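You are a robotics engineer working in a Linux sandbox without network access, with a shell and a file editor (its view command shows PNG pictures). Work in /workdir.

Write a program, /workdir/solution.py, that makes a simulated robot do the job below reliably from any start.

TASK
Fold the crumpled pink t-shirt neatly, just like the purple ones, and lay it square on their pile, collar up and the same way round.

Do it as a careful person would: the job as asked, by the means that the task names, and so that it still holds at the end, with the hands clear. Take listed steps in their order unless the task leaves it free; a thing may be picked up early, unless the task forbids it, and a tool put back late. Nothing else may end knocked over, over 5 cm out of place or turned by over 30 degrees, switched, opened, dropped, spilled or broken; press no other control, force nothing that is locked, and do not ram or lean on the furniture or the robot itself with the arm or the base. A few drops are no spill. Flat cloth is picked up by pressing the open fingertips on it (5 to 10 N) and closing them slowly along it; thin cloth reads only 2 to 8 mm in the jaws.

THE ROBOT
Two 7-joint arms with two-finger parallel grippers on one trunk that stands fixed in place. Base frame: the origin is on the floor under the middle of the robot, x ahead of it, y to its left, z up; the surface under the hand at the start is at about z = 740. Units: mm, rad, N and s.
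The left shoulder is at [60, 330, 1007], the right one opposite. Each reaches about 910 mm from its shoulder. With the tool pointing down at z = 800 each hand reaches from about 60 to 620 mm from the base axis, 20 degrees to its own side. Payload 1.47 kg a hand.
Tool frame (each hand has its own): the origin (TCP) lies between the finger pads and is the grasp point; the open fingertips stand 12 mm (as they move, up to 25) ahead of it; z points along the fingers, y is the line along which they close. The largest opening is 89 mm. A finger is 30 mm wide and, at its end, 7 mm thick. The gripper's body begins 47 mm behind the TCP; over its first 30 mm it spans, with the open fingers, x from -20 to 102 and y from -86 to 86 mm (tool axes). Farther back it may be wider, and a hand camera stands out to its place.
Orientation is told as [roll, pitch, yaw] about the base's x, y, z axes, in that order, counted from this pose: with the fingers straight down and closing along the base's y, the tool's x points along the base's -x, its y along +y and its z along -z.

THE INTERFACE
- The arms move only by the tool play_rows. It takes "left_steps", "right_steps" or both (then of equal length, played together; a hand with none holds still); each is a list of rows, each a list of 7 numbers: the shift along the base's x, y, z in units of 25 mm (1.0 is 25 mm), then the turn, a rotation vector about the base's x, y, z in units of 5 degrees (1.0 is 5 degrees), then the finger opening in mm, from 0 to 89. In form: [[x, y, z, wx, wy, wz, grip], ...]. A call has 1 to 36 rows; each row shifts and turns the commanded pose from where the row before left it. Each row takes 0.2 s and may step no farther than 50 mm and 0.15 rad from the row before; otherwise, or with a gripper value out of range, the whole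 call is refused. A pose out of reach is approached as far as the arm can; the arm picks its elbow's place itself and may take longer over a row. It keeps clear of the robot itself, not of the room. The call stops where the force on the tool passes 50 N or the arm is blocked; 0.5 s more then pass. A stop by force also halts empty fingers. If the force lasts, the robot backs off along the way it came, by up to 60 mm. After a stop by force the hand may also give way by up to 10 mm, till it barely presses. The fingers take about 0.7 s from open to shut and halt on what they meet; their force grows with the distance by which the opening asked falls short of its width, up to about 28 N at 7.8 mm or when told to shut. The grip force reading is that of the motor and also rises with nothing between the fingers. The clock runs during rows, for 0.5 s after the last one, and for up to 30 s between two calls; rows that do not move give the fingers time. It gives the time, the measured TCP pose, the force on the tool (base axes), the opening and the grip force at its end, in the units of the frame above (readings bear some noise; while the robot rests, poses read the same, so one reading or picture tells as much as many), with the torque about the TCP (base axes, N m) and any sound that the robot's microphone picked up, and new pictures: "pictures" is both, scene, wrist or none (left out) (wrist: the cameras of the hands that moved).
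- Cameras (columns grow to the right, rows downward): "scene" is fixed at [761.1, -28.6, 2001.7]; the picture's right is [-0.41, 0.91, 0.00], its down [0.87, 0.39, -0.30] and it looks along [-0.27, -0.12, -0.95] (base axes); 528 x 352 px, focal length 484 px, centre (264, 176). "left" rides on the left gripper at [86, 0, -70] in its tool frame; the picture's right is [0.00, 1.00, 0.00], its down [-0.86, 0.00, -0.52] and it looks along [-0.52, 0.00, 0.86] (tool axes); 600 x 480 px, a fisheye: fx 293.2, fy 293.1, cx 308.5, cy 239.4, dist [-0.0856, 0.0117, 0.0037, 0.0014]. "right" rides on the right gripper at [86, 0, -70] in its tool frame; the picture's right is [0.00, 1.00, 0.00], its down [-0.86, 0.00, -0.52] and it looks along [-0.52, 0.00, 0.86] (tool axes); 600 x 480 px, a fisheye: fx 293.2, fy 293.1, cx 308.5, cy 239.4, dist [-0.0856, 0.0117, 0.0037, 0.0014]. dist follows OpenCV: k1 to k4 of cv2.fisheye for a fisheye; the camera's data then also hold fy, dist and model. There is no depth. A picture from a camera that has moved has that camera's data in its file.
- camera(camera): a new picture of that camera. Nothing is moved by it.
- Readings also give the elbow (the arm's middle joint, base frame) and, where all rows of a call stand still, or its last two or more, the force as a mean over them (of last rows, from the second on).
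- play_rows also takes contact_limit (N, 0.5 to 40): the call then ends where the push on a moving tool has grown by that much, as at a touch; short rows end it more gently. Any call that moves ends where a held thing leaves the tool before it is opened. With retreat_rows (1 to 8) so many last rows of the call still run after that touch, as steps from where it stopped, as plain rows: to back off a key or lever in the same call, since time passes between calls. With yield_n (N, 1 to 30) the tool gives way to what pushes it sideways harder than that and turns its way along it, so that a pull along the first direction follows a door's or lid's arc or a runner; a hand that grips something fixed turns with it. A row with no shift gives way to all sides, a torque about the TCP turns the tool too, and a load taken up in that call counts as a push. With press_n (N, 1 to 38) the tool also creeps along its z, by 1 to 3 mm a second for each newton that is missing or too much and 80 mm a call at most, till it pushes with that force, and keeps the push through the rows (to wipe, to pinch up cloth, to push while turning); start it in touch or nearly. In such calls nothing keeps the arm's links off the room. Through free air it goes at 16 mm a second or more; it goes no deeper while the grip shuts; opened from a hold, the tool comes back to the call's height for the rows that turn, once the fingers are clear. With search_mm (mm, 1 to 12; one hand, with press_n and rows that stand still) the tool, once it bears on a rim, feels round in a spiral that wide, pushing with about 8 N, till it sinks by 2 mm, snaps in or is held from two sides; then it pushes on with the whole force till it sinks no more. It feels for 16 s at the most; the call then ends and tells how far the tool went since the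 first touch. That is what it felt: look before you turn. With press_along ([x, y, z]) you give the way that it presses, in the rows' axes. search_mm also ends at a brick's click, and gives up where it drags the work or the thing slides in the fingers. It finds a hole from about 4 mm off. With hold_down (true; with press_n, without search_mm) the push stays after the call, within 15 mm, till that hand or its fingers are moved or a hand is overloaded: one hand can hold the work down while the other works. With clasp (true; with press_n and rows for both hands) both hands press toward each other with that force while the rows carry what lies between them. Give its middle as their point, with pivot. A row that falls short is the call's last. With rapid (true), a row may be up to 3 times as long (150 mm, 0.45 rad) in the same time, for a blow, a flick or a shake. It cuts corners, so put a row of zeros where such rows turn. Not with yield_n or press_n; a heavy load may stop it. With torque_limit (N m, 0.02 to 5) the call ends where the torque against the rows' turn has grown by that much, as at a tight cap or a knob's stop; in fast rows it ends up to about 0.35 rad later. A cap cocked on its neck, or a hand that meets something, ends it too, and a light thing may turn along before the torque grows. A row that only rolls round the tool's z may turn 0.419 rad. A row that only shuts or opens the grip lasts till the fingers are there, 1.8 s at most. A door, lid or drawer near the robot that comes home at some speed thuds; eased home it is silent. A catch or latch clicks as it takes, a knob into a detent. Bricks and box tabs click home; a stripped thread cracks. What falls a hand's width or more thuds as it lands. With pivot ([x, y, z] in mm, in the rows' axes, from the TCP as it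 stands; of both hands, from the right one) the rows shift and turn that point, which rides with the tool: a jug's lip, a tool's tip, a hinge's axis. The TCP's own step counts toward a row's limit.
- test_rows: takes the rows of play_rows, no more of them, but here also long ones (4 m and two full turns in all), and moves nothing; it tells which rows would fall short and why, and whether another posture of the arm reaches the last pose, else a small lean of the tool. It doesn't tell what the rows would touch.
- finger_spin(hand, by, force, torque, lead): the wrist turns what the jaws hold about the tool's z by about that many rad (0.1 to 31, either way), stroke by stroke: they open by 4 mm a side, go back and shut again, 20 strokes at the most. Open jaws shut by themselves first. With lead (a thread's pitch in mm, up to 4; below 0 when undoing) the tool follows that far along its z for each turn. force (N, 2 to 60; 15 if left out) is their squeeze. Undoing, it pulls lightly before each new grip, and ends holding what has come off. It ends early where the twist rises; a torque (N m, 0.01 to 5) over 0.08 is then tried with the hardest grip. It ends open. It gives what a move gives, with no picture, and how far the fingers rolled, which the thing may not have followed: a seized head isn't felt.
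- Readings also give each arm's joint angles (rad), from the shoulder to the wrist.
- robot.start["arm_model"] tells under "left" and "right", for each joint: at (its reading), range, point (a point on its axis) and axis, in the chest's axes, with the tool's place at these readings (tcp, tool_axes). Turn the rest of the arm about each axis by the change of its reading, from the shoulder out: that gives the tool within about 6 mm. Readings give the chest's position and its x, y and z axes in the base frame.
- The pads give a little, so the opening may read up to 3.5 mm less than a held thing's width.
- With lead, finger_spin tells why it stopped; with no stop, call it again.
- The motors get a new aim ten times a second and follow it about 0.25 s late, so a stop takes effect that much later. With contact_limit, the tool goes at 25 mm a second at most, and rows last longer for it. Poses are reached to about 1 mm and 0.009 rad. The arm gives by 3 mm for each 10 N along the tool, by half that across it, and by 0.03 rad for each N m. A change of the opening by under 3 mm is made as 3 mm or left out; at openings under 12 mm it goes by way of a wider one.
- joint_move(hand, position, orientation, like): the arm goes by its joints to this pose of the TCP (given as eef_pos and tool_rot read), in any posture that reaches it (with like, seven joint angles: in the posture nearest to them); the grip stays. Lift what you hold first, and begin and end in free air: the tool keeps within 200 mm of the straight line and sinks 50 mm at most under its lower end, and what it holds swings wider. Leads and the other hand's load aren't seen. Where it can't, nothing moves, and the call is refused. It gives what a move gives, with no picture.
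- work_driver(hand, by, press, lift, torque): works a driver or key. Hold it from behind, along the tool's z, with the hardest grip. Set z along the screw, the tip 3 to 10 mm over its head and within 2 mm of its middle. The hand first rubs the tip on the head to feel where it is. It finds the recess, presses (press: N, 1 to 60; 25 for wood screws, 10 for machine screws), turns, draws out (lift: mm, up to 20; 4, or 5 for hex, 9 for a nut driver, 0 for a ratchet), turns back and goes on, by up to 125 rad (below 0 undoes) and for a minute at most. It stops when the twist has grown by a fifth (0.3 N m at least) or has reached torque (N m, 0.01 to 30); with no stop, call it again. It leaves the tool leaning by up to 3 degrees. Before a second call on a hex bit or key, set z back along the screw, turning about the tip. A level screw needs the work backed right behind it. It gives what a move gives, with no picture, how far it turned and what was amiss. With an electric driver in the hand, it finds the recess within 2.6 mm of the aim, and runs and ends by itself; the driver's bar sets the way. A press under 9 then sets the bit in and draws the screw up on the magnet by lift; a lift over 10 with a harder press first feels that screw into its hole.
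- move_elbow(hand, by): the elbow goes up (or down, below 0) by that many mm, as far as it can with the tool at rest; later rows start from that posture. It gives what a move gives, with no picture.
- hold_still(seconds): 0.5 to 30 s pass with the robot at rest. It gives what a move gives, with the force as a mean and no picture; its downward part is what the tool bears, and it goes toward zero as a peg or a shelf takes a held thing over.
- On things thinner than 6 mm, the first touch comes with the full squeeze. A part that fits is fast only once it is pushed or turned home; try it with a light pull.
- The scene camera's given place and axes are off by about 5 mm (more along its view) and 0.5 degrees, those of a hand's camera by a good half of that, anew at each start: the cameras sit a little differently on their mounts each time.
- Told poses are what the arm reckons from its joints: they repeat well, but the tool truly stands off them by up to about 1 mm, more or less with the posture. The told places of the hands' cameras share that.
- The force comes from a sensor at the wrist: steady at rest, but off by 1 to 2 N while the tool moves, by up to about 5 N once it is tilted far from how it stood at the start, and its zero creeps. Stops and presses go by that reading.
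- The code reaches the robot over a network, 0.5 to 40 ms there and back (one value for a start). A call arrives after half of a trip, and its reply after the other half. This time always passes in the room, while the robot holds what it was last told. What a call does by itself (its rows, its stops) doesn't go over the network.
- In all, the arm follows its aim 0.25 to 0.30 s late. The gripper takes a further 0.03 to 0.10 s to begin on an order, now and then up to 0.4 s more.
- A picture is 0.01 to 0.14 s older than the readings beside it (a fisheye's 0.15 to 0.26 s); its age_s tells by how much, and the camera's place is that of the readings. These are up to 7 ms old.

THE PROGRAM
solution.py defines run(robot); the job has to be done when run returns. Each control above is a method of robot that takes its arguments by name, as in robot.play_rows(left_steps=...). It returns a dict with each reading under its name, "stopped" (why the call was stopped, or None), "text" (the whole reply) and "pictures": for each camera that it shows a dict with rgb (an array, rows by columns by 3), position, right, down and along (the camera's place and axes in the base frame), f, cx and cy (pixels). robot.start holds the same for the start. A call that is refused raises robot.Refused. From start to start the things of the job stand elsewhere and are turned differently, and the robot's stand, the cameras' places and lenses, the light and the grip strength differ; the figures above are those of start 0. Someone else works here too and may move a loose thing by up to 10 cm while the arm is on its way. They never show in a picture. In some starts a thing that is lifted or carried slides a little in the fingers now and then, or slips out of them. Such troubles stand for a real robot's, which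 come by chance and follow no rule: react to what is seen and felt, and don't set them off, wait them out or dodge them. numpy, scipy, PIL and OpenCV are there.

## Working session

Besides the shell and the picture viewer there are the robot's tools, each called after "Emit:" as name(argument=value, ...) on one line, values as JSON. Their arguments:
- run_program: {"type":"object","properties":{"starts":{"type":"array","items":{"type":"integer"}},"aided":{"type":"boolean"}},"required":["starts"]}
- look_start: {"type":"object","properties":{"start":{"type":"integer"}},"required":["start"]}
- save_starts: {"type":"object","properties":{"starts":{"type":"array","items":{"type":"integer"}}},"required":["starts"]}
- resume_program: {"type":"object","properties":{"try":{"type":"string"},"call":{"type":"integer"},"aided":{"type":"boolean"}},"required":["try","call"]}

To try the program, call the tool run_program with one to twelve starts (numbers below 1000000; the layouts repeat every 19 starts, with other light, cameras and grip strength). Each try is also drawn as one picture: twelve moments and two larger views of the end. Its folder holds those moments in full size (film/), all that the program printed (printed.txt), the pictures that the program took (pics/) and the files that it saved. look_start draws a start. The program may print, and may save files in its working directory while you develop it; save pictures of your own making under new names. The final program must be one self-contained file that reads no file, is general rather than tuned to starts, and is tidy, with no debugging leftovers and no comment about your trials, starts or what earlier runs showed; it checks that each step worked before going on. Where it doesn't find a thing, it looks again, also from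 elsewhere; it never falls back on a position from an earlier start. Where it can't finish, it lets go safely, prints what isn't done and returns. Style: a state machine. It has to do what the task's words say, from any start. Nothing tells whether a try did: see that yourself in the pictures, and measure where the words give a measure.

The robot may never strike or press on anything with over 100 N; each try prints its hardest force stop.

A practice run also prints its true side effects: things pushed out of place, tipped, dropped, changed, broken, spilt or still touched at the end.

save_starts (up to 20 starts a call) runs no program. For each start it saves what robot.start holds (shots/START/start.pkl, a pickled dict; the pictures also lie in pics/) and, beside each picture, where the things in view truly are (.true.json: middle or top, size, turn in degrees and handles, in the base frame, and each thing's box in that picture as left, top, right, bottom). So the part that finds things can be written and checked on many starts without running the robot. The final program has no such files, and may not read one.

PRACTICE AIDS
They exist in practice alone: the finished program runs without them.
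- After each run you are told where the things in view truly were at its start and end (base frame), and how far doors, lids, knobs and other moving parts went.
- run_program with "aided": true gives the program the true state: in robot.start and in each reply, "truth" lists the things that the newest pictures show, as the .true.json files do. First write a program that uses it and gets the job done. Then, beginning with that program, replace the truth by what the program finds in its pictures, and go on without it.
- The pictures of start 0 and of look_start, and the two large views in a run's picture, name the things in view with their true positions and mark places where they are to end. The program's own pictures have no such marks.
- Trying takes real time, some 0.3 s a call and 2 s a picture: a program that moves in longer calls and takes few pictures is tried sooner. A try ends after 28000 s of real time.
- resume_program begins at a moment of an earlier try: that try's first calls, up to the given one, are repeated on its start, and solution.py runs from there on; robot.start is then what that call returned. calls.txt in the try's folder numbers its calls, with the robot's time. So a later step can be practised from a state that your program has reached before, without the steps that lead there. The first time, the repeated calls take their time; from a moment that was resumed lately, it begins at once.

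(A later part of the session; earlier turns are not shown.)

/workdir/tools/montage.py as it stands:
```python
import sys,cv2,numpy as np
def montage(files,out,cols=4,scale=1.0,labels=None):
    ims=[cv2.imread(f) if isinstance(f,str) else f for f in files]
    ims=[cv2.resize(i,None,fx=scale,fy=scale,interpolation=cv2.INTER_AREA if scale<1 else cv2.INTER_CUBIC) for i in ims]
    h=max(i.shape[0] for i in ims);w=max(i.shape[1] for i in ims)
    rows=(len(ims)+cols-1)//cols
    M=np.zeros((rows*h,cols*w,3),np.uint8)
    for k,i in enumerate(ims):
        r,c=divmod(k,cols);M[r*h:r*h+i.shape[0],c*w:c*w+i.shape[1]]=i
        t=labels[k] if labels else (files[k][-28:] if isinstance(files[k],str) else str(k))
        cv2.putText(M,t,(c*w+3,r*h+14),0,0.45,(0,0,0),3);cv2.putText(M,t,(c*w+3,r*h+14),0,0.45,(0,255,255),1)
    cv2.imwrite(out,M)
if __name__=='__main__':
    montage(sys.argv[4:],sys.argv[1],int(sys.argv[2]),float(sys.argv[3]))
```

```bash
cd /workdir; cat src/b_vision.py src/c_model.py; cat dev/wrap.py; cat build.sh; cat /tmp/f.py; cat tools/brief.sh
```

```text
# ---------------------------------------------------------------- seeing

CELL = 2.0
FAR, LEFT = 1200.0, 700.0
GRID_Y, GRID_X = np.meshgrid(np.arange(LEFT, -LEFT, -CELL), np.arange(FAR, 100, -CELL))
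FINGER_ROW = 288  # a hand camera sees its own fingers from this row down


def project(camera, points):
    """Pixels at which a hand camera (a fisheye) sees points of the base frame."""
    offset = points - np.asarray(camera["position"], float)
    x, y, z = (offset @ np.asarray(camera[axis]) for axis in ("right", "down", "along"))
    radius = np.hypot(x, y) + 1e-9
    angle = np.arctan2(radius, z)
    bent = angle * (1 + sum(k * angle ** (2 * i + 2) for i, k in enumerate(camera["dist"])))
    return (camera["cx"] + camera["f"] * bent * x / radius,
            camera["cy"] + camera["fy"] * bent * y / radius)


def tones(rgb):
    """A picture's redness, blueness and brightness."""
    image = cv2.GaussianBlur(rgb.astype(np.float32), (0, 0), 0.8) + 2
    return np.log(image[..., 0] / image[..., 1]), np.log(image[..., 2] / image[..., 1]), image.mean(2)


def table_tones(rgb):
    """The tones of the table top in a picture that shows much of it."""
    red, blue, light = tones(rgb)
    table = ((light > np.percentile(light, 55)) & (rgb.max(2) < 250)
             & (abs(red) < 0.2) & (blue > -0.3) & (blue < 0.1))
    return [np.median(tone[table]) for tone in (red, blue, light)]


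def colour_classes(rgb, table):
    """Label a picture's pixels by their colour relative to the table top's."""
    red, blue, light = tones(rgb)
    red, blue, light = red - table[0], blue - table[1], light / table[2]
    red_around, light_around = (cv2.medianBlur(np.clip(150 * tone, 0, 255).astype(np.uint8), 21) / 150
                                for tone in (red, light))
    seen = light > 0.1
    seen[FINGER_ROW:] = False
    return {"seen": seen,
            "pink": seen & (red > 0.19) & (blue > 0.03) & (blue < 0.9 * red),
            "purple": seen & (blue > 0.22) & (red > 0.03) & (blue > 1.3 * red),
            "pale": seen & (red < 0.7 * red_around) & (light > 1.05 * light_around),
            "table": seen & (abs(red) < 0.12) & (abs(blue) < 0.12) & (light > 0.4)}


def cells(points):
    """Grid rows and columns of points on the table."""
    points = np.asarray(points, float)
    return (FAR - points[..., 0]) / CELL, (LEFT - points[..., 1]) / CELL


def signed_distance(mask):
    """Distance to a mask's border, below zero inside it."""
    inside = cv2.distanceTransform(mask.astype(np.uint8), cv2.DIST_L2, cv2.DIST_MASK_PRECISE)
    outside = cv2.distanceTransform((~mask).astype(np.uint8), cv2.DIST_L2, cv2.DIST_MASK_PRECISE)
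    return CELL * np.where(mask, 0.5 - inside, outside - 0.5)


@dataclass
class Box:
    """A rectangle on the table; its length points away from the robot, its width to the left."""
    centre: np.ndarray
    angle: float
    length: float
    width: float

    def place(self, along, across=0):
        return self.centre + turned((along, across), self.angle)

    def own(self, points):
        return turned(points - self.centre, -self.angle)

    def distance(self, points):
        return (abs(self.own(points)) - (self.length / 2, self.width / 2)).max(-1)


class Patch:
    """The silhouette of one thing, seen from above."""

    def __init__(self, contour):
        self.mask = cv2.drawContours(np.zeros(GRID_X.shape, np.uint8), [contour], -1, 1, -1) > 0
        self.points = np.c_[GRID_X[self.mask], GRID_Y[self.mask]]
        self.outline = np.array([FAR, LEFT]) - CELL * contour[:, 0, ::-1]
        self.centre = self.points.mean(0)
        self.area = len(self.points) * CELL ** 2
        self.field = signed_distance(self.mask)

    def distance(self, points):
        return map_coordinates(self.field, cells(np.atleast_2d(points)), order=1, mode="nearest")

    def rim(self, start, direction):
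        """Where the way from an inner point along a direction leaves the silhouette."""
        way = start + np.arange(400.0)[:, None] * direction
        outside = self.distance(way) > 0
        if outside[0]:
            raise Trouble("the cloth is not where it should be")
        return way[np.argmax(outside)]

    def nearest(self, point):
        return self.outline[np.argmin(np.linalg.norm(self.outline - point, axis=1))]

    def farthest(self, point):
        return self.outline[np.argmax(np.linalg.norm(self.outline - point, axis=1))]

    def around(self, point):
        return self.points[np.linalg.norm(self.points - point, axis=1) < 40]

    def outward(self, point):
        """The way out of the silhouette at a point of its outline."""
        return unit(point - self.around(point).mean(0))

    def box(self):
        """The smallest rectangle around the silhouette."""
        angle = min(np.arange(-44, 44.1, 0.5), key=lambda a: np.ptp(turned(self.outline, -a), axis=0).prod())
        own = turned(self.outline, -angle)
        return Box(turned((own.min(0) + own.max(0)) / 2, angle), angle, *(np.ptp(own, axis=0) + CELL))


class View:
    """The pictures of one look, mapped onto level planes."""

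    def __init__(self, cameras, tables):
        self.cameras = [(camera, colour_classes(camera["rgb"], table))
                        for camera, table in zip(cameras, tables)]

    def share(self, colour, z):
        """For each grid cell, the share of the cameras that see this colour there."""
        plane = np.dstack([GRID_X, GRID_Y, np.full_like(GRID_X, z)])
        votes = voters = 0
        for camera, classes in self.cameras:
            u, v = (pixels.astype(np.float32) for pixels in project(camera, plane))
            votes += cv2.remap(classes[colour].astype(np.float32), u, v, cv2.INTER_LINEAR)
            voters += cv2.remap(classes["seen"].astype(np.float32), u, v, cv2.INTER_LINEAR)
        return cv2.GaussianBlur(votes / np.maximum(voters, 1), (0, 0), 1.2)

    def patch(self, colour, z):
        """The largest silhouette of a colour, or None."""
        mask = (self.share(colour, z) > 0.5).astype(np.uint8)
        contours = cv2.findContours(mask, cv2.RETR_EXTERNAL, cv2.CHAIN_APPROX_NONE)[0]
        largest = max(contours, key=cv2.contourArea, default=None)
        if largest is None or cv2.contourArea(largest) * CELL ** 2 < 5000:
            return None
        return Patch(largest)

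    def border(self, point, outward, band, z):
        """The outermost cloth within a narrow band through a point of the shirt's rim."""
        pink = self.share("pink", z) > 0.5
        offsets = np.c_[GRID_X[pink], GRID_Y[pink]] - point
        along, aside = offsets @ outward, offsets @ heading(bearing(outward) + 90)
        near = (abs(along) < 45) & (abs(aside) < band)
        if near.sum() < 10 or along[near].max() > 40:
            raise Trouble("the shirt's rim is not where it was")
        return point + offsets[near & (along > along[near].max() - 3)].mean(0) + 2 * outward

    def shows_print(self, patch, z):
        """Whether some of the flower's pale petals show within a silhouette."""
        return self.share("pale", z)[patch.field < -14].sum() * CELL ** 2 > 120

    def table_edge(self):
        """The x of the table's near edge."""
        band = (GRID_Y[0] > -50) & (GRID_Y[0] < 300)
        on_table = self.share("table", TABLE)[:, band].mean(1) > 0.5
        return float(GRID_X[on_table, 0].min(initial=FAR))


# ---------------------------------------------------------------- the shirt's shape

# The flat shirt in its own axes: u from the hem to the collar, v across.
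HEM = np.array([0.0, 155.0])
ARMPIT = np.array([248.0, 157.0])
SLEEVE = np.array([313.0, 244.0])
SHOULDER = np.array([385.0, 138.0])
NECK = np.array([427.0, 51.0])
FLOWER = np.array([270.0, 0.0])
MIDDLE = np.array([215.0, 0.0])
MIRROR = np.array([1.0, -1.0])
HALF = np.array([HEM, ARMPIT, (237, 186), SLEEVE, SHOULDER, NECK, (418, 25)])
PATTERN = np.vstack([HALF, HALF[::-1] * MIRROR])
PATTERN_OFFSET = np.array([400.0, 0.0])
NO_CREASE = 400


def pattern_patch():
    rows, columns = cells(PATTERN + PATTERN_OFFSET)
    corners = np.round(np.c_[columns, rows]).astype(np.int32)
    mask = cv2.fillPoly(np.zeros(GRID_X.shape, np.uint8), [corners], 1)
    return Patch(cv2.findContours(mask, cv2.RETR_EXTERNAL, cv2.CHAIN_APPROX_NONE)[0][0])


FLAT = pattern_patch()
FLAT_OUTLINE = FLAT.outline[::8] - PATTERN_OFFSET


def spaced(outline, count):
    return outline[np.linspace(0, len(outline), count, endpoint=False).astype(int)]


@dataclass
class Shape:
    """The shirt lying flat but for one straight crease."""
    x: float
    y: float
    angle: float          # the way from the hem to the collar
    crease_angle: float   # the crease's normal, in the shirt's axes
    crease_offset: float  # its distance from the shirt's middle; what lies beyond is folded back
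    misfit: float = np.inf       # the mean distance from the silhouette that was seen,
    hem_misfit: float = np.inf   # and the largest ones along the hem, the body and the sleeves
    body_misfit: float = np.inf
    sleeve_misfit: float = np.inf

    def own(self, points):
        return turned(points - (self.x, self.y), -self.angle) + MIDDLE

    @property
    def flat(self):
        return self.crease_offset > NO_CREASE - 100

    def beyond(self, own):
        return (own - MIDDLE) @ heading(self.crease_angle) - self.crease_offset

    def across(self, own):
        """The mirror image of points in the crease."""
        return own - 2 * self.beyond(own)[..., None] * heading(self.crease_angle)

    def place(self, own):
        """Where points of the shirt lie on the table."""
        own = np.asarray(own, float)
        own = np.where((self.beyond(own) > 0)[..., None], self.across(own), own)
        return turned(own - MIDDLE, self.angle) + (self.x, self.y)

    def distance(self, points):
        """Signed distance of points on the table from the shape's silhouette."""
        own = self.own(points)
        layers = FLAT.distance(np.vstack([own, self.across(own)]) + PATTERN_OFFSET)
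        return np.maximum(self.beyond(own), layers.reshape(2, -1).min(0))

    def errors(self, patch, outline):
        overhang = np.maximum(patch.distance(self.place(FLAT_OUTLINE)), 0)
        return np.r_[self.distance(outline), overhang]

    def alone(self, own):
        """Whether the other side of the crease stays clear of this point of the shirt."""
        return FLAT.distance(self.across(own) + PATTERN_OFFSET)[0] > 18

    def way(self, own, direction):
        """The bearing on the table of a direction at a point of the shirt."""
        return bearing(self.place(own + direction) - self.place(own))


def refined(start, patch, outline):
    result = least_squares(lambda values: Shape(*values).errors(patch, outline), start,
                           loss="cauchy", f_scale=6, max_nfev=25)
    shape, errors = Shape(*result.x), abs(result.fun)
    u, v = np.vstack([shape.own(outline), FLAT_OUTLINE]).T
    hem, sleeves = u < 50, (u > 215) & (abs(v) > 130)
    return replace(shape, misfit=np.minimum(errors, 30).mean(), hem_misfit=errors[hem].max(),
                   body_misfit=errors[~hem & ~sleeves].max(), sleeve_misfit=errors[sleeves].max())


def fit_shape(patch):
    """The Shape that explains a silhouette best, without a crease if that will do."""
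    outline = spaced(patch.outline, 110)
    inner = FLAT.points[::37] - PATTERN_OFFSET

    def best(creases, tries):
        guesses = []
        for crease in creases:
            shape = Shape(0, 0, 0, *crease)
            covered = FLAT.distance(shape.across(inner) + PATTERN_OFFSET) < 0
            centre = shape.place(inner[~(covered & (shape.beyond(inner) > 0))]).mean(0)
            for angle in range(0, 360, 12):
                start = (*(patch.centre - turned(centre, angle)), angle, *crease)
                guesses.append((np.mean(abs(Shape(*start).distance(outline[::3]))), start))
        shapes = [refined(start, patch, outline) for _, start in sorted(guesses)[:tries]]
        return min(shapes, key=lambda shape: shape.misfit)

    flat = best([(0, NO_CREASE)], 4)
    if max(flat.hem_misfit, flat.body_misfit) < 40:
        return flat
    return best([(angle, offset) for angle in range(0, 360, 15) for offset in range(10, 200, 30)], 30)




# ================= development wrapper
import time as _time, traceback as _tb, builtins as _bi
_LOG=[]
def print(*a,**k):
    _LOG.append(' '.join(map(str,a)));open('log.txt','w').write('\n'.join(_LOG)+'\n')
class _Stop(BaseException): pass
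class _Spy:
    def __init__(s,robot):
        s.r=robot;s.start=robot.start;s.Refused=robot.Refused;s.n=0;s.t=robot.start['t'];s.real=_time.time();s.t0=s.real;s.job=None
    def __getattr__(s,name):
        f=getattr(s.r,name)
        def call(**kw):
            r=f(**kw)
            if name=='test_rows': print('  test',r['text'][:200]);return r
            s.n+=1
            hs=[h for h in HANDS if h+'_steps' in kw or kw.get('hand')==h]
            n=len(kw.get(hs[0]+'_steps',[])) if hs else 0
            def st(h):
                R=Rotation.from_euler('xyz',r[h+'_tool_rot']);f=R.apply(-UP);l=np.degrees(np.arccos(np.clip(-f[2],-1,1)))*unit(f[:2])
                y=bearing((orientation([0,0,0,0,*l]).inv()*R).apply([1,0,0]))%360
                return f"{h[0].upper()}{np.round([*r[h+'_eef_pos'],y,*l]).astype(int).tolist()} F{r[h+'_contact_force']} w{r[h+'_grip_width']} e{np.round(r[h+'_elbow']).astype(int).tolist()} q{np.round(r[h+'_joint angles'],1).tolist()}".replace(', ',',')
            print(f"#{s.n} t={r['t']:.1f} n={n} dt={r['t']-s.t:.1f} real={_time.time()-s.real:.0f}",'PIC' if r.get('pictures') else '',*map(st,hs));s.t=r['t'];s.real=_time.time()
            if r['stopped']: print('    STOPPED',r['stopped'])
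            for l in r['text'].split('\n'):
                if l and not any(l.startswith(k) for k in('t:','left_','right_','chest','left joints','right joints','pictures','truth','hardest','stops so','stopped in')): print('    !',l[:250])
            if r.get('pictures'):
                for t in r.get('truth') or []:
                    if 'pink' in t['name']: print('    T',np.array(t['own_corners']).astype(int).tolist(),'neck',t['neck'],'open',t['lies_open'],'top',t['top_z'],'corners',np.array(t.get('corners',[])).astype(int).tolist())
                P=[(t['centre'],t['yaw']) for t in r.get('truth') or [] if 'purple' in t['name']]
                if P: print('    P',P)
            return r
        return call
def _trace(name):
    f=getattr(Job,name)
    def g(self,*a,**k):
        print('==',name,*[np.round(x,1) if not isinstance(x,(str,dict,list)) else '' for x in a if not callable(x)])
        if name in STOP_AT or (name in('hang_up','spread','let_go','take_off') and self.arms.reading['t']-self.arms.robot.start['t']>T_MAX): raise _Stop()
        if name=='let_go':
            self.n_let_go=getattr(self,'n_let_go',0)+1
            if self.n_let_go>4: raise _Stop()
        return f(self,*a,**k)
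    g.__name__=name
    setattr(Job,name,g)
_fit=fit_shape
def fit_shape(p):
    s=_fit(p);print('   fit',np.round([s.x,s.y,s.angle%360,s.crease_angle%360,s.crease_offset,s.misfit,s.hem_misfit,s.body_misfit,s.sleeve_misfit],1).tolist(),'area',p.area);return s
_box=Patch.box
def _bx(self):
    b=_box(self);print('   box',np.round(b.centre,1),b.angle,round(b.length),round(b.width),'fill',round(self.area/b.length/b.width,2));return b
Patch.box=_bx
_border=View.border
def _b(self,point,outward,band,z):
    r=_border(self,point,outward,band,z);print('   border',np.round(point),'out',round(bearing(outward)),'along',round((r-point)@outward,1),'shift',np.round(r-point,1));return r
View.border=_b
_cs=Job.check_stack
def _check(self):
    r=_cs(self);own=self.pile.own(self.shirt.outline);b=_box(self.shirt)
    print('   CHECK far,left / near,right',np.round(np.array([own.max(0),-own.min(0)])-FOLDED/2).tolist(),'fill',round(self.shirt.area/b.length/b.width,3),'neat',self.neat);return r
Job.check_stack=_check
STOP_AT=();T_MAX=1e9;FIRST=None
def run(robot):
    for n in TRACED:
        if hasattr(Job,n): _trace(n)
    spy=_Spy(robot);job=Job(spy)
    try:
        first=FIRST(job) if FIRST else None
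        job.run(first)
    except _Stop: print('dev stop')
    except Exception: print(_tb.format_exc())
    print('END t',spy.t,'real',round(_time.time()-spy.t0),'edge',job.edge,'collar',job.collar_x,'cy',job.centre_y)
TRACED='get_ready hang_up stretch survey spread hang_and_lay let_go fold_right_side fold_left_side turn_hem_back draw_pile lay_hem_on_pile fold_collar_over check_stack take_off return_pile give_up finish'.split()
#!/bin/bash
# build.sh            -> clean solution.py
# build.sh dev [file] -> with the logging wrapper (and extra settings)
cd /workdir
cat src/*.py > solution.py
if [ "$1" = dev ]; then cat dev/wrap.py >> solution.py; [ -n "$2" ] && cat "$2" >> solution.py; fi
python -c "import ast;ast.parse(open('solution.py').read())"
T_MAX=480
#!/bin/bash
# brief.sh RUN starts...
r=$1; shift
for s in "$@"; do echo "--- $s"; grep -E "^==|Trouble|fit|END|Error|CHECK|Not done|dev stop" runs/${r}_start$s/log.txt | grep -v "hang_and_lay\|== survey\|^package" | sed -E 's/^ *//; s/== //; s/area [0-9.]*//; s/, /,/g; s/\.[0-9]+//g; s/fit \[[-0-9]+,[-0-9]+,/[/; s/,0,400,/ flat /; s/  */ /g; s/; the commanded.*//; s/far,left . near,right//' | tr '\n' '|' | cut -c1-1700; echo; done
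```

```bash
cd /workdir; tools/brief.sh 031 20 21 22 26 27 28 30 31 32 34 36 37 2>&1 | cut -c1-900 | head -150; ls runs | tail -15
```

```text
--- 20
get_ready|hang_up|stretch|[222,136,10,4,27,31,32] |hang_up|stretch|[226,131,47,5,13,23,49] |hang_up|stretch|[222,136,74,2,12,13,15] |spread|[178 flat 7,20,13,65] |spread|[181 flat 7,15,12,58] |fold_right_side|fold_left_side|turn_hem_back|draw_pile|Trouble: a hand did not get to its place|let_go|take_off|Trouble: a hand did not get to its place|let_go|take_off|Trouble: a hand did not get to its place|let_go|take_off|Trouble: a hand did not get to its place|let_go|take_off|Trouble: a hand did not get to its place|let_go|dev stop|END t 380 real 2210 edge 266 collar 300 cy 90|

--- 21
get_ready|hang_up|stretch|[233,126,49,3,37,11,13] |spread|[179,104,116,5,26,45,16] |spread|[176 flat 6,28,10,57] |spread|[186 flat 6,19,12,70] |fold_right_side|fold_left_side|turn_hem_back|draw_pile|lay_hem_on_pile|fold_collar_over|check_stack|Trouble: a hand did not get to its place|let_go|take_off|Trouble: a hand did not get to its place|let_go|take_off|Trouble: a hand did not get to its place|let_go|take_off|[343,265,-0,13,18,252,204] |hang_up|stretch|[112,229,-4,9,14,112,129] |hang_up|stretch|[65,290,-9,7,57,65,82] |hang_up|stretch|[0,1,113,2,26,4,12] |spread|dev stop|END t 511 real 2652 edge 318 collar 348 cy 41|

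--- 22
get_ready|hang_up|stretch|[226,135,34,3,11,16,17] |spread|[171 flat 11,28,37,74] |spread|[183 flat 8,20,30,64] |spread|[182 flat 2,12,7,25] |fold_right_side|fold_left_side|turn_hem_back|draw_pile|lay_hem_on_pile|fold_collar_over|check_stack|CHECK  [[-11,-8],[9,6]] fill 0 neat True|return_pile|finish|END t 297 real 1703 edge 218 collar 300 cy 48|

--- 26
get_ready|hang_up|stretch|[225,133,78,3,14,17,13] |spread|[179 flat 6,15,11,55] |spread|[183 flat 4,10,15,40] |spread|[182 flat 3,14,14,34] |fold_right_side|fold_left_side|turn_hem_back|draw_pile|Trouble: a hand did not get to its place|let_go|take_off|Trouble: a hand did not get to its place|let_go|take_off|Trouble: a hand did not get to its place|let_go|take_off|Trouble: a hand did not get to its place|let_go|take_off|Trouble: a hand did not get to its place|let_go|dev stop|END t 310 real 1868 edge 268 collar 300 cy 90|

--- 27
get_ready|hang_up|stretch|[359,0,113,3,16,8,26] |spread|[188,154,211,2,2,10,25] |spread|[181 flat 1,4,6,20] |fold_right_side|fold_left_side|turn_hem_back|draw_pile|Trouble: a hand did not get to its place|let_go|take_off|Trouble: a hand did not get to its place|let_go|take_off|Trouble: a hand did not get to its place|let_go|take_off|Trouble: a hand did not get to its place|let_go|take_off|Trouble: a hand did not get to its place|let_go|dev stop|END t 262 real 1561 edge 268 collar 300 cy 90|

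--- 28
get_ready|hang_up|stretch|[231,126,94,2,18,10,21] |spread|[179 flat 4,21,14,20] |spread|[181 flat 3,18,10,8] |fold_right_side|fold_left_side|turn_hem_back|draw_pile|Trouble: a hand did not get to its place|let_go|take_off|Trouble: a hand did not get to its place|let_go|take_off|Trouble: a hand did not get to its place|let_go|take_off|Trouble: a hand did not get to its place|let_go|take_off|Trouble: a hand did not get to its place|let_go|dev stop|END t 261 real 1418 edge 270 collar 300 cy 43|

--- 30
get_ready|hang_up|stretch|[316,41,-16,3,24,12,14] |spread|[180,172,191,5,9,50,73] |spread|[181,106,133,5,28,50,22] |spread|[172 flat 9,9,30,72] |spread|[189 flat 9,13,36,82] |spread|[180 flat 2,10,8,24] |fold_right_side|fold_left_side|turn_hem_back|draw_pile|Trouble: a hand did not get to its place|let_go|take_off|Trouble: a hand did not get to its place|let_go|take_off|Trouble: a hand did not get to its place|let_go|take_off|Trouble: a hand did not get to its place|let_go|take_off|Trouble: a hand did not get to its place|let_go|dev stop|END t 361 real 2195 edge 318 collar 348 cy 90|

--- 31
get_ready|hang_up|stretch|[227,133,41,2,12,13,16] |spread|[183 flat 5,37,8,48] |spread|[182 flat 4,19,8,64] |fold_right_side|fold_left_side|turn_hem_back|draw_pile|Trouble: a hand did not get to its place|let_go|take_off|Trouble: a hand did not get to its place|let_go|take_off|Trouble: a hand did not get to its place|let_go|take_off|Trouble: a hand did not get to its place|let_go|take_off|Trouble: a hand did not get to its place|let_go|dev stop|END t 249 real 1355 edge 316 collar 346 cy 45|

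--- 32
get_ready|hang_up|stretch|[313,47,-38,4,35,23,16] |spread|[180,116,78,5,32,61,14] |spread|[166,283,136,5,10,32,14] |spread|[180 flat 5,7,28,30] |spread|[182 flat 2,8,7,17] |fold_right_side|fold_left_side|turn_hem_back|draw_pile|lay_hem_on_pile|fold_collar_over|check_stack|CHECK  [[-7,-1],[5,1]] fill 0 neat True|return_pile|finish|END t 361 real 2226 edge 218 collar 300 cy 41|

--- 34
get_ready|hang_up|stretch|[224,135,32,1,2,9,18] |spread|[167 flat 11,34,34,65] |hang_up|stretch|[223,136,38,2,14,12,10] |spread|[171 flat 8,19,32,68] |spread|[193 flat 5,7,13,64] |spread|[182 flat 4,7,9,59] |fold_right_side|fold_left_side|turn_hem_back|draw_pile|lay_hem_on_pile|fold_collar_over|check_stack|CHECK  [[4,16],[-15,3]] fill 0 neat False|take_off|[20,274,5,13,15,236,189] |hang_up|stretch|[105,19,59,7,38,28,61] |hang_up|stretch|[230,133,36,3,9,11,17] |spread|dev stop|END t 488 real 2580 edge 218 collar 300 cy 0|

--- 36
get_ready|hang_up|stretch|[223,135,23,3,23,26,24] |spread|[95,188,99,8,0,47,51] |hang_up|stretch|[98,270,0,13,52,60,26] |hang_up|Trouble: a hand did not get to its place|let_go|[96,270,0,13,49,56,21] |hang_up|Trouble: a hand did not get to its place|let_go|[197,142,-24,12,81,116,100] |hang_up|Trouble: a hand did not get to its place|let_go|[95,264,11,12,45,57,22] |hang_up|Trouble: a hand did not get to its place|let_go|[93,266,6,12,45,55,23] |hang_up|Trouble: a hand did not get to its place|let_go|dev stop|END t 178 real 1112 edge 320 collar 350 cy 90|

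--- 37
get_ready|hang_up|stretch|[226,132,9,6,36,39,42] |hang_up|stretch|[353,5,63,2,13,19,10] |spread|[179 flat 6,21,23,8] |hang_up|stretch|[356,3,77,1,10,8,14] |spread|[180 flat 5,15,32,16] |spread|[181 flat 5,28,9,11] |spread|[180 flat 3,20,9,10] |spread|[180 flat 3,10,14,8] |spread|[180 flat 4,11,14,11] |fold_right_side|fold_left_side|turn_hem_back|draw_pile|lay_hem_on_pile|fold_collar_over|check_stack|CHECK  [[-22,10],[-12,-4]] fill 0 neat False|take_off|[124,87,-1,14,38,245,192] |hang_up|stretch|[314,46,-3,6,18,50,36] |hang_up|dev stop|END t 519 real 2693 edge 268 collar 300 cy 0|

028_start14
029_start14
030_start14
031_start20
031_start21
031_start22
031_start26
031_start27
031_start28
031_start30
031_start31
031_start32
031_start34
031_start36
031_start37
```

```bash
cd /workdir; cat tools/looks.py; python tools/looks.py 'runs/031_start20,runs/031_start21,runs/031_start22,runs/031_start26' 2>&1 | tail -3
```

```text
"""looks.py 'runs/020*' res [first last] : one row per run, top views of its two-hand looks"""
import sys,glob,os; sys.path.insert(0,'/workdir/tools')
import geo,numpy as np,cv2
from montage import montage
def looks(r):
    out=[]
    for f in sorted(glob.glob(r+'/pics/*_left.png')):
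        g=f.replace('left','right')
        if os.path.exists(g):
            cams=[geo.load_pic(f),geo.load_pic(g)]
            if cams[0]['right'][1]<-0.95 and cams[1]['right'][1]<-0.95 and cams[0]['position'][2]>1100: out.append((os.path.basename(f)[:3],cams))
    return out
def tv(cams,xr,yr,res,z=745):
    a,b=[geo.topview(c,z=z,xr=xr,yr=yr,res=res,grid=i==0) for i,c in enumerate(cams)]
    return a
if __name__=='__main__':
    runs=[r for p in sys.argv[1].split(',') for r in sorted(glob.glob(p),key=lambda r:(r.split('_')[0],int(r.split('start')[1])))]
    res=float(sys.argv[2]);sl=slice(*[int(v) if v!='-' else None for v in sys.argv[3:5]]) if len(sys.argv)>3 else slice(2,None)
    xr=eval(os.environ.get('XR','(230,800)'));yr=eval(os.environ.get('YR','(-300,380)'));cols=int(os.environ.get('COLS',0))
    rows=[[(r.split('/')[-1][4:].replace('start','s')+' '+n,tv(c,xr,yr,res)) for n,c in looks(r)[sl]] for r in runs]
    if cols: items=[x for r in rows for x in r]
    else:
        cols=max(map(len,rows));items=[x for r in rows for x in r+[('',np.zeros((8,8,3),np.uint8))]*(cols-len(r))]
        cols*=int(os.environ.get('PER',1))
    montage([i for _,i in items],'/workdir/view/m.png',cols,1,[l for l,_ in items])
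    res=float(sys.argv[2]);sl=slice(*[int(v) if v!='-' else None for v in sys.argv[3:5]]) if len(sys.argv)>3 else slice(2,None)
              ~~~~~~~~^^^
IndexError: list index out of range
```

```bash
cd /workdir; python tools/looks.py 'runs/031_start20,runs/031_start21,runs/031_start22,runs/031_start26' 2.2 2 8 2>&1 | tail -3
```

```text
(no output)
```

View /workdir/view/m.png

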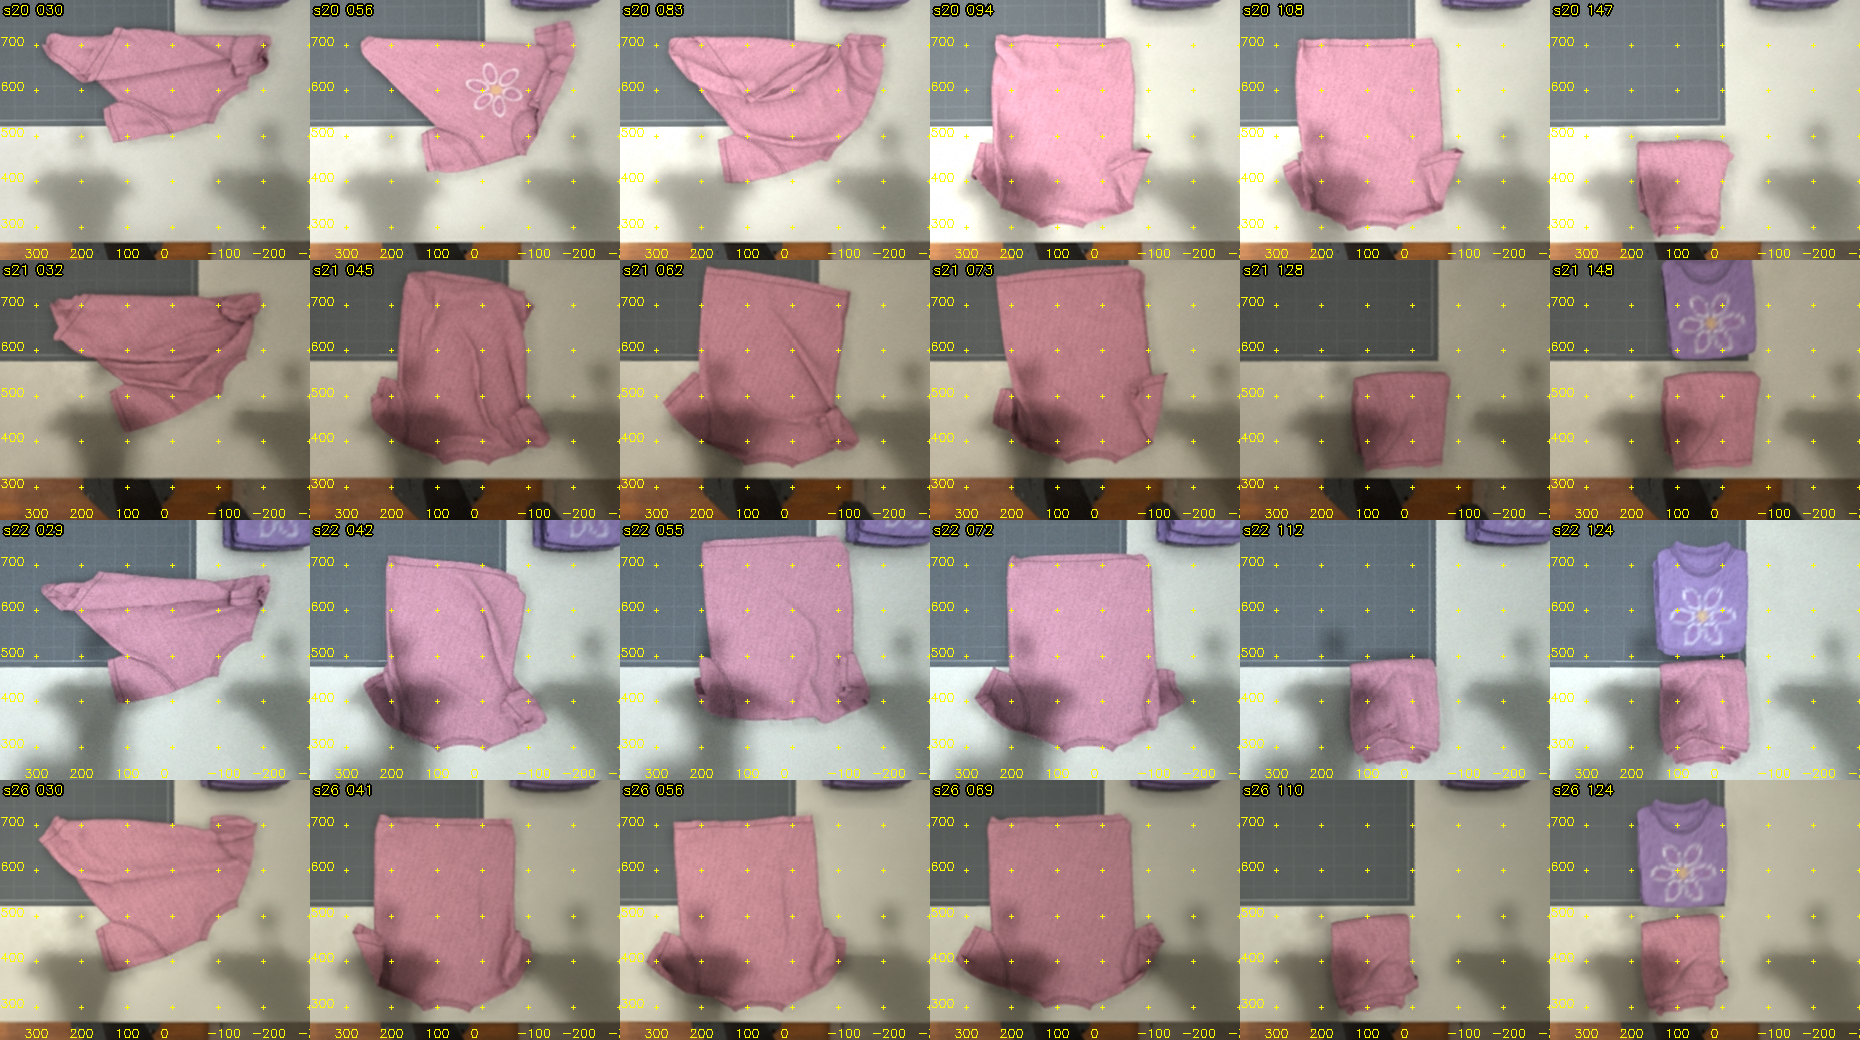

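```bash
cd /workdir; python tools/looks.py 'runs/031_start27,runs/031_start28,runs/031_start30,runs/031_start31,runs/031_start32' 2.6 2 9 2>&1 | tail -3; cp view/m.png view/m1.png;  python tools/looks.py 'runs/031_start34,runs/031_start36,runs/031_start37' 2.8 2 10 2>&1 | tail -3
```

```text
(no output)
```

View /workdir/view/m1.png

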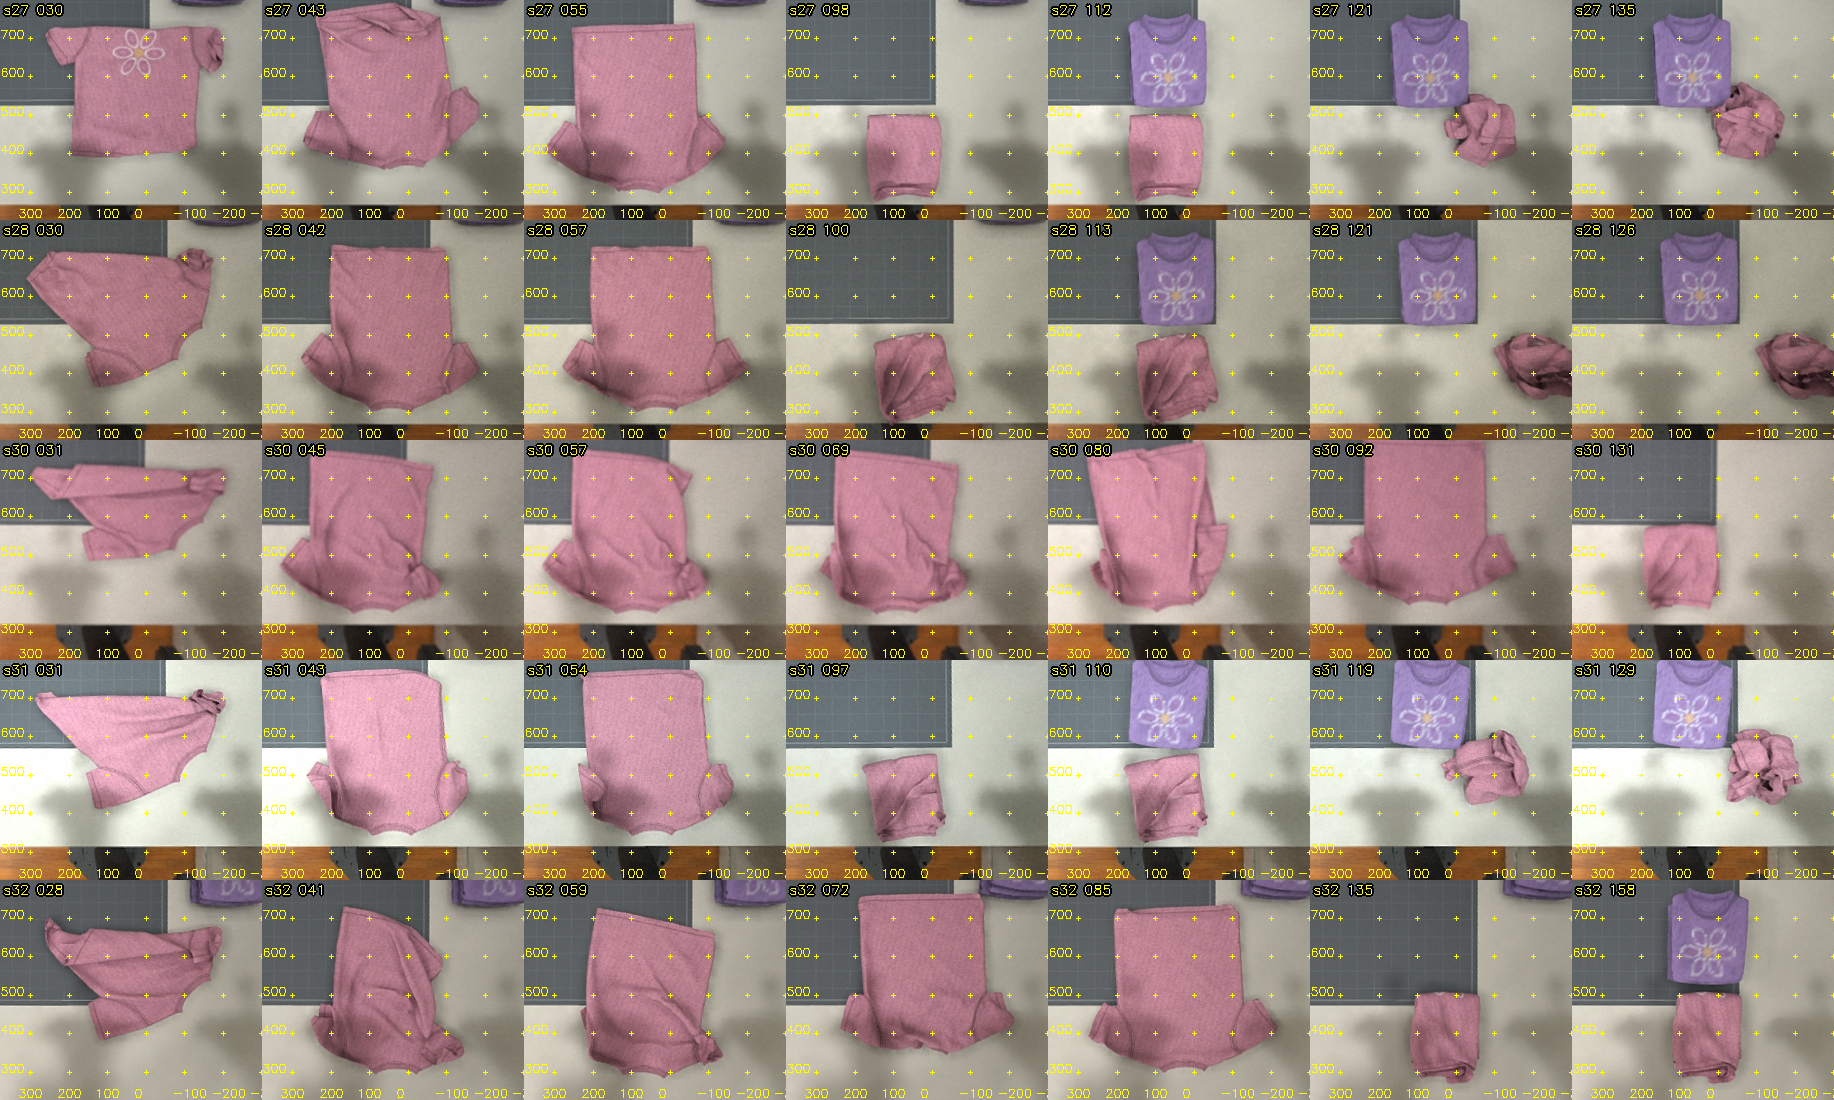

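View /workdir/view/m.png

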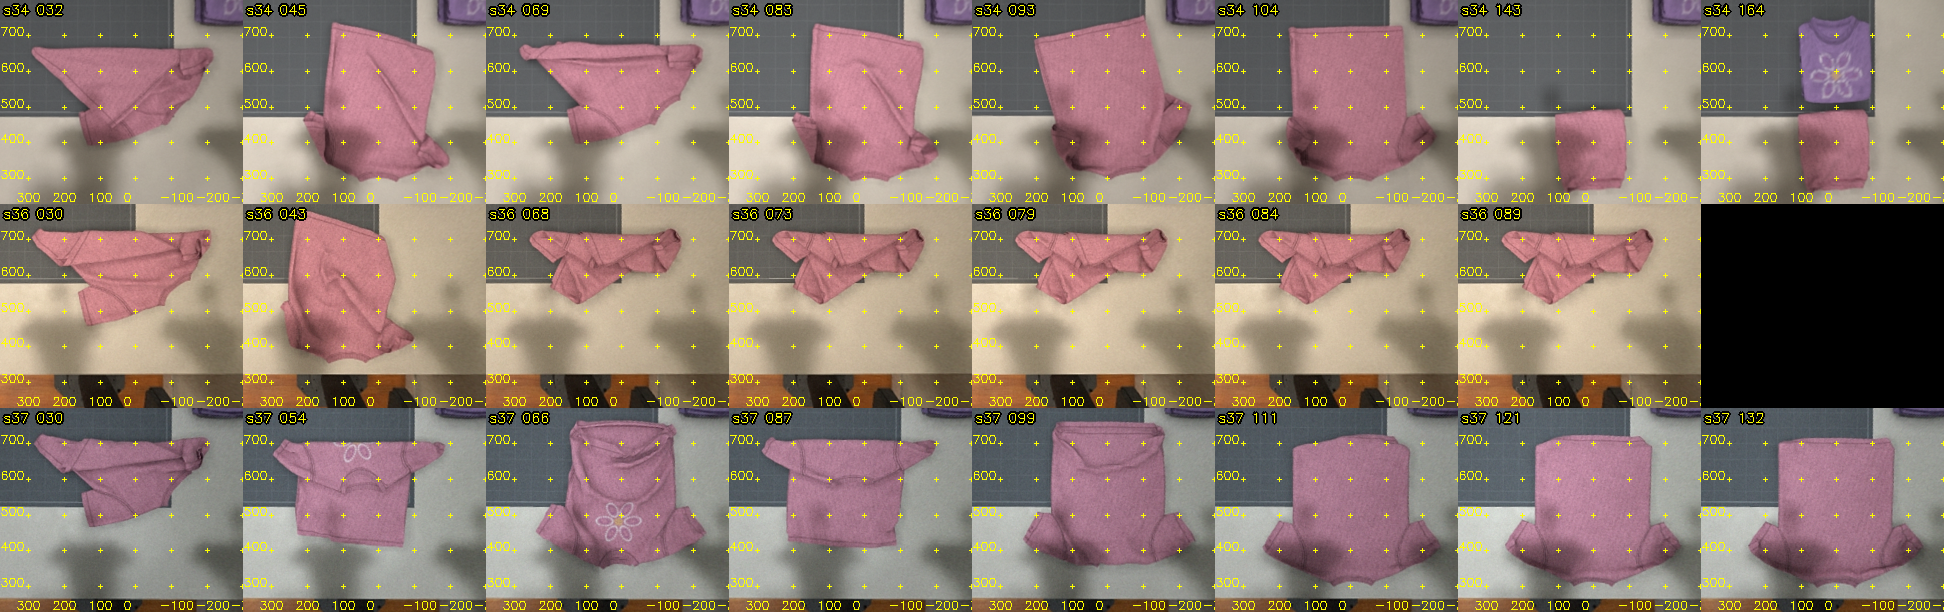

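```bash
cd /workdir; for r in 031 026 025 024 023 022; do for d in runs/${r}_start*; do [ -f $d/log.txt ] || continue; echo "--- $d"; grep -E "^== hang_and_lay|^== hang_up|fit|== fold_right" $d/log.txt | sed -E 's/^ *//; s/== hang_and_lay \[[^]]*\] (-?1) ([0-9.]+).*/H\2/; s/== //; s/area [0-9.]*//; s/, /,/g; s/\.[0-9]+//g; s/fit \[[-0-9]+,[-0-9]+,/[/; s/,0,400,/ flat /; s/  */ /g; s/H305//; s/H427/HEM/; s/H394/SHO/; s/H367/SLV/' | tr '\n' ' ' | cut -c1-700; echo; done; done
```

```text
--- runs/031_start20
hang_up  [222,136,10,4,27,31,32]  hang_up  [226,131,47,5,13,23,49]  hang_up  [222,136,74,2,12,13,15]  SHO [178 flat 7,20,13,65]  SHO [181 flat 7,15,12,58]  fold_right_side 

--- runs/031_start21
hang_up  [233,126,49,3,37,11,13]  SHO [179,104,116,5,26,45,16]  SHO [176 flat 6,28,10,57]  SHO [186 flat 6,19,12,70]  fold_right_side [343,265,-0,13,18,252,204]  hang_up  [112,229,-4,9,14,112,129]  hang_up  [65,290,-9,7,57,65,82]  hang_up  [0,1,113,2,26,4,12]  

--- runs/031_start22
hang_up  [226,135,34,3,11,16,17]  SHO [171 flat 11,28,37,74]  HEM [183 flat 8,20,30,64]  SHO [182 flat 2,12,7,25]  fold_right_side 

--- runs/031_start26
hang_up  [225,133,78,3,14,17,13]  SHO [179 flat 6,15,11,55]  SHO [183 flat 4,10,15,40]  SLV [182 flat 3,14,14,34]  fold_right_side 

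--- runs/031_start27
hang_up  [359,0,113,3,16,8,26]  HEM [188,154,211,2,2,10,25]  SHO [181 flat 1,4,6,20]  fold_right_side 

--- runs/031_start28
hang_up  [231,126,94,2,18,10,21]  SHO [179 flat 4,21,14,20]  SLV [181 flat 3,18,10,8]  fold_right_side 

--- runs/031_start30
hang_up  [316,41,-16,3,24,12,14]  SHO [180,172,191,5,9,50,73]  SHO [181,106,133,5,28,50,22]  SHO [172 flat 9,9,30,72]  SHO [189 flat 9,13,36,82]  HEM [180 flat 2,10,8,24]  fold_right_side 

--- runs/031_start31
hang_up  [227,133,41,2,12,13,16]  SHO [183 flat 5,37,8,48]  SLV [182 flat 4,19,8,64]  fold_right_side 

--- runs/031_start32
hang_up  [313,47,-38,4,35,23,16]  SHO [180,116,78,5,32,61,14]  SHO [166,283,136,5,10,32,14]  HEM [180 flat 5,7,28,30]  SLV [182 flat 2,8,7,17]  fold_right_side 

--- runs/031_start34
hang_up  [224,135,32,1,2,9,18]  SHO [167 flat 11,34,34,65]  hang_up  [223,136,38,2,14,12,10]  SHO [171 flat 8,19,32,68]  SHO [193 flat 5,7,13,64]  SLV [182 flat 4,7,9,59]  fold_right_side [20,274,5,13,15,236,189]  hang_up  [105,19,59,7,38,28,61]  hang_up  [230,133,36,3,9,11,17]  

--- runs/031_start36
hang_up  [223,135,23,3,23,26,24]  SHO [95,188,99,8,0,47,51]  hang_up  [98,270,0,13,52,60,26]  hang_up [96,270,0,13,49,56,21]  hang_up [197,142,-24,12,81,116,100]  hang_up [95,264,11,12,45,57,22]  hang_up [93,266,6,12,45,55,23]  hang_up 

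--- runs/031_start37
hang_up  [226,132,9,6,36,39,42]  hang_up  [353,5,63,2,13,19,10]  HEM [179 flat 6,21,23,8]  hang_up  [356,3,77,1,10,8,14]  HEM [180 flat 5,15,32,16]  SLV [181 flat 5,28,9,11]  SLV [180 flat 3,20,9,10]  SLV [180 flat 3,10,14,8]  SLV [180 flat 4,11,14,11]  fold_right_side [124,87,-1,14,38,245,192]  hang_up  [314,46,-3,6,18,50,36]  hang_up 

--- runs/026_start14

--- runs/025_start14

--- runs/024_start14

--- runs/023_start14
[182 flat 1,13,12]  fold_right_side 

--- runs/022_start0
hang_up  [357 flat 6,25,15]  HEM [180 flat 3,23,16]  HEM [178 flat 4,12,40]  SLV [180 flat 1,10,8]  fold_right_side [180 flat 1,9,8]  fold_right_side 

--- runs/022_start1
hang_up  

--- runs/022_start10
hang_up  [354,5,124,2,19,12]  HEM [184 flat 4,30,50]  SLV [181 flat 3,25,10]  SLV [179 flat 3,22,10]  SLV [180 flat 2,15,32]  SLV [181 flat 3,11,46]  fold_right_side 

--- runs/022_start14
hang_up  [222,136,67,2,13,19]  SLV [180 flat 2,16,26]  SLV [180 flat 2,14,11]  SLV [182 flat 1,12,12]  fold_right_side 

--- runs/022_start16
hang_up  [224,135,19,3,19,26]  hang_up  [224,128,94,3,11,30]  hang_up  [3,344,139,4,42,43]  HEM [181 flat 8,25,31]  SLV [181 flat 1,15,10]  SLV [180 flat 1,9,11]  fold_right_side 

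--- runs/022_start2
hang_up  [225,134,27,3,18,21]  SLV [180,108,115,6,42,17]  hang_up  [6,352,65,2,15,12]  hang_up  [63,296,53,1,7,8]  hang_up  [0,2,109,2,5,20]  hang_up 

--- runs/022_start3
hang_up  [316,42,-14,3,31,18]  hang_up  [5,348,121,5,25,26]  hang_up  [218,139,65,2,6,28]  SLV [178 flat 4,18,12]  SLV [181 flat 4,18,8]  SLV [181 flat 3,15,10]  

--- runs/022_start4
hang_up  [357,1,117,2,16,18]  HEM [186 flat 4,28,76]  SLV [181 flat 3,9,64]  SLV [181 flat 3,8,65]  fold_right_side 

--- runs/022_start5
hang_up  [233,129,46,3,42,15]  SLV [173 flat 9,38,24]  HEM [181 flat 3,7,44]  SLV [180 flat 2,8,13]  fold_right_side 

--- runs/022_start6
hang_up  [2,357,114,3,39,41]  HEM [185 flat 7,39,29]  SHO [178 flat 7,18,63]  SLV [179 flat 4,15,43]  SLV [179 flat 4,15,33]  SLV [178 flat 4,16,24]  SLV [179 flat 3,13,22]  fold_right_side 

--- runs/022_start7
hang_up  [228,132,52,2,17,6]  hang_up  [317,43,-39,2,7,32]  SHO [178 flat 5,21,48]  SLV [179 flat 5,21,44]  SLV [179 flat 3,19,44]  SLV [179 flat 3,18,41]  SLV [178 flat 4,17,49]  fold_right_side 

--- runs/022_start8
hang_up  [223,136,26,3,18,20]  SLV [176 flat 7,37,48]  hang_up  [4,355,57,1,10,15]  hang_up  [117,241,-42,0,9,5]  hang_up  [354,8,79,2,17,18]  hang_up 
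```

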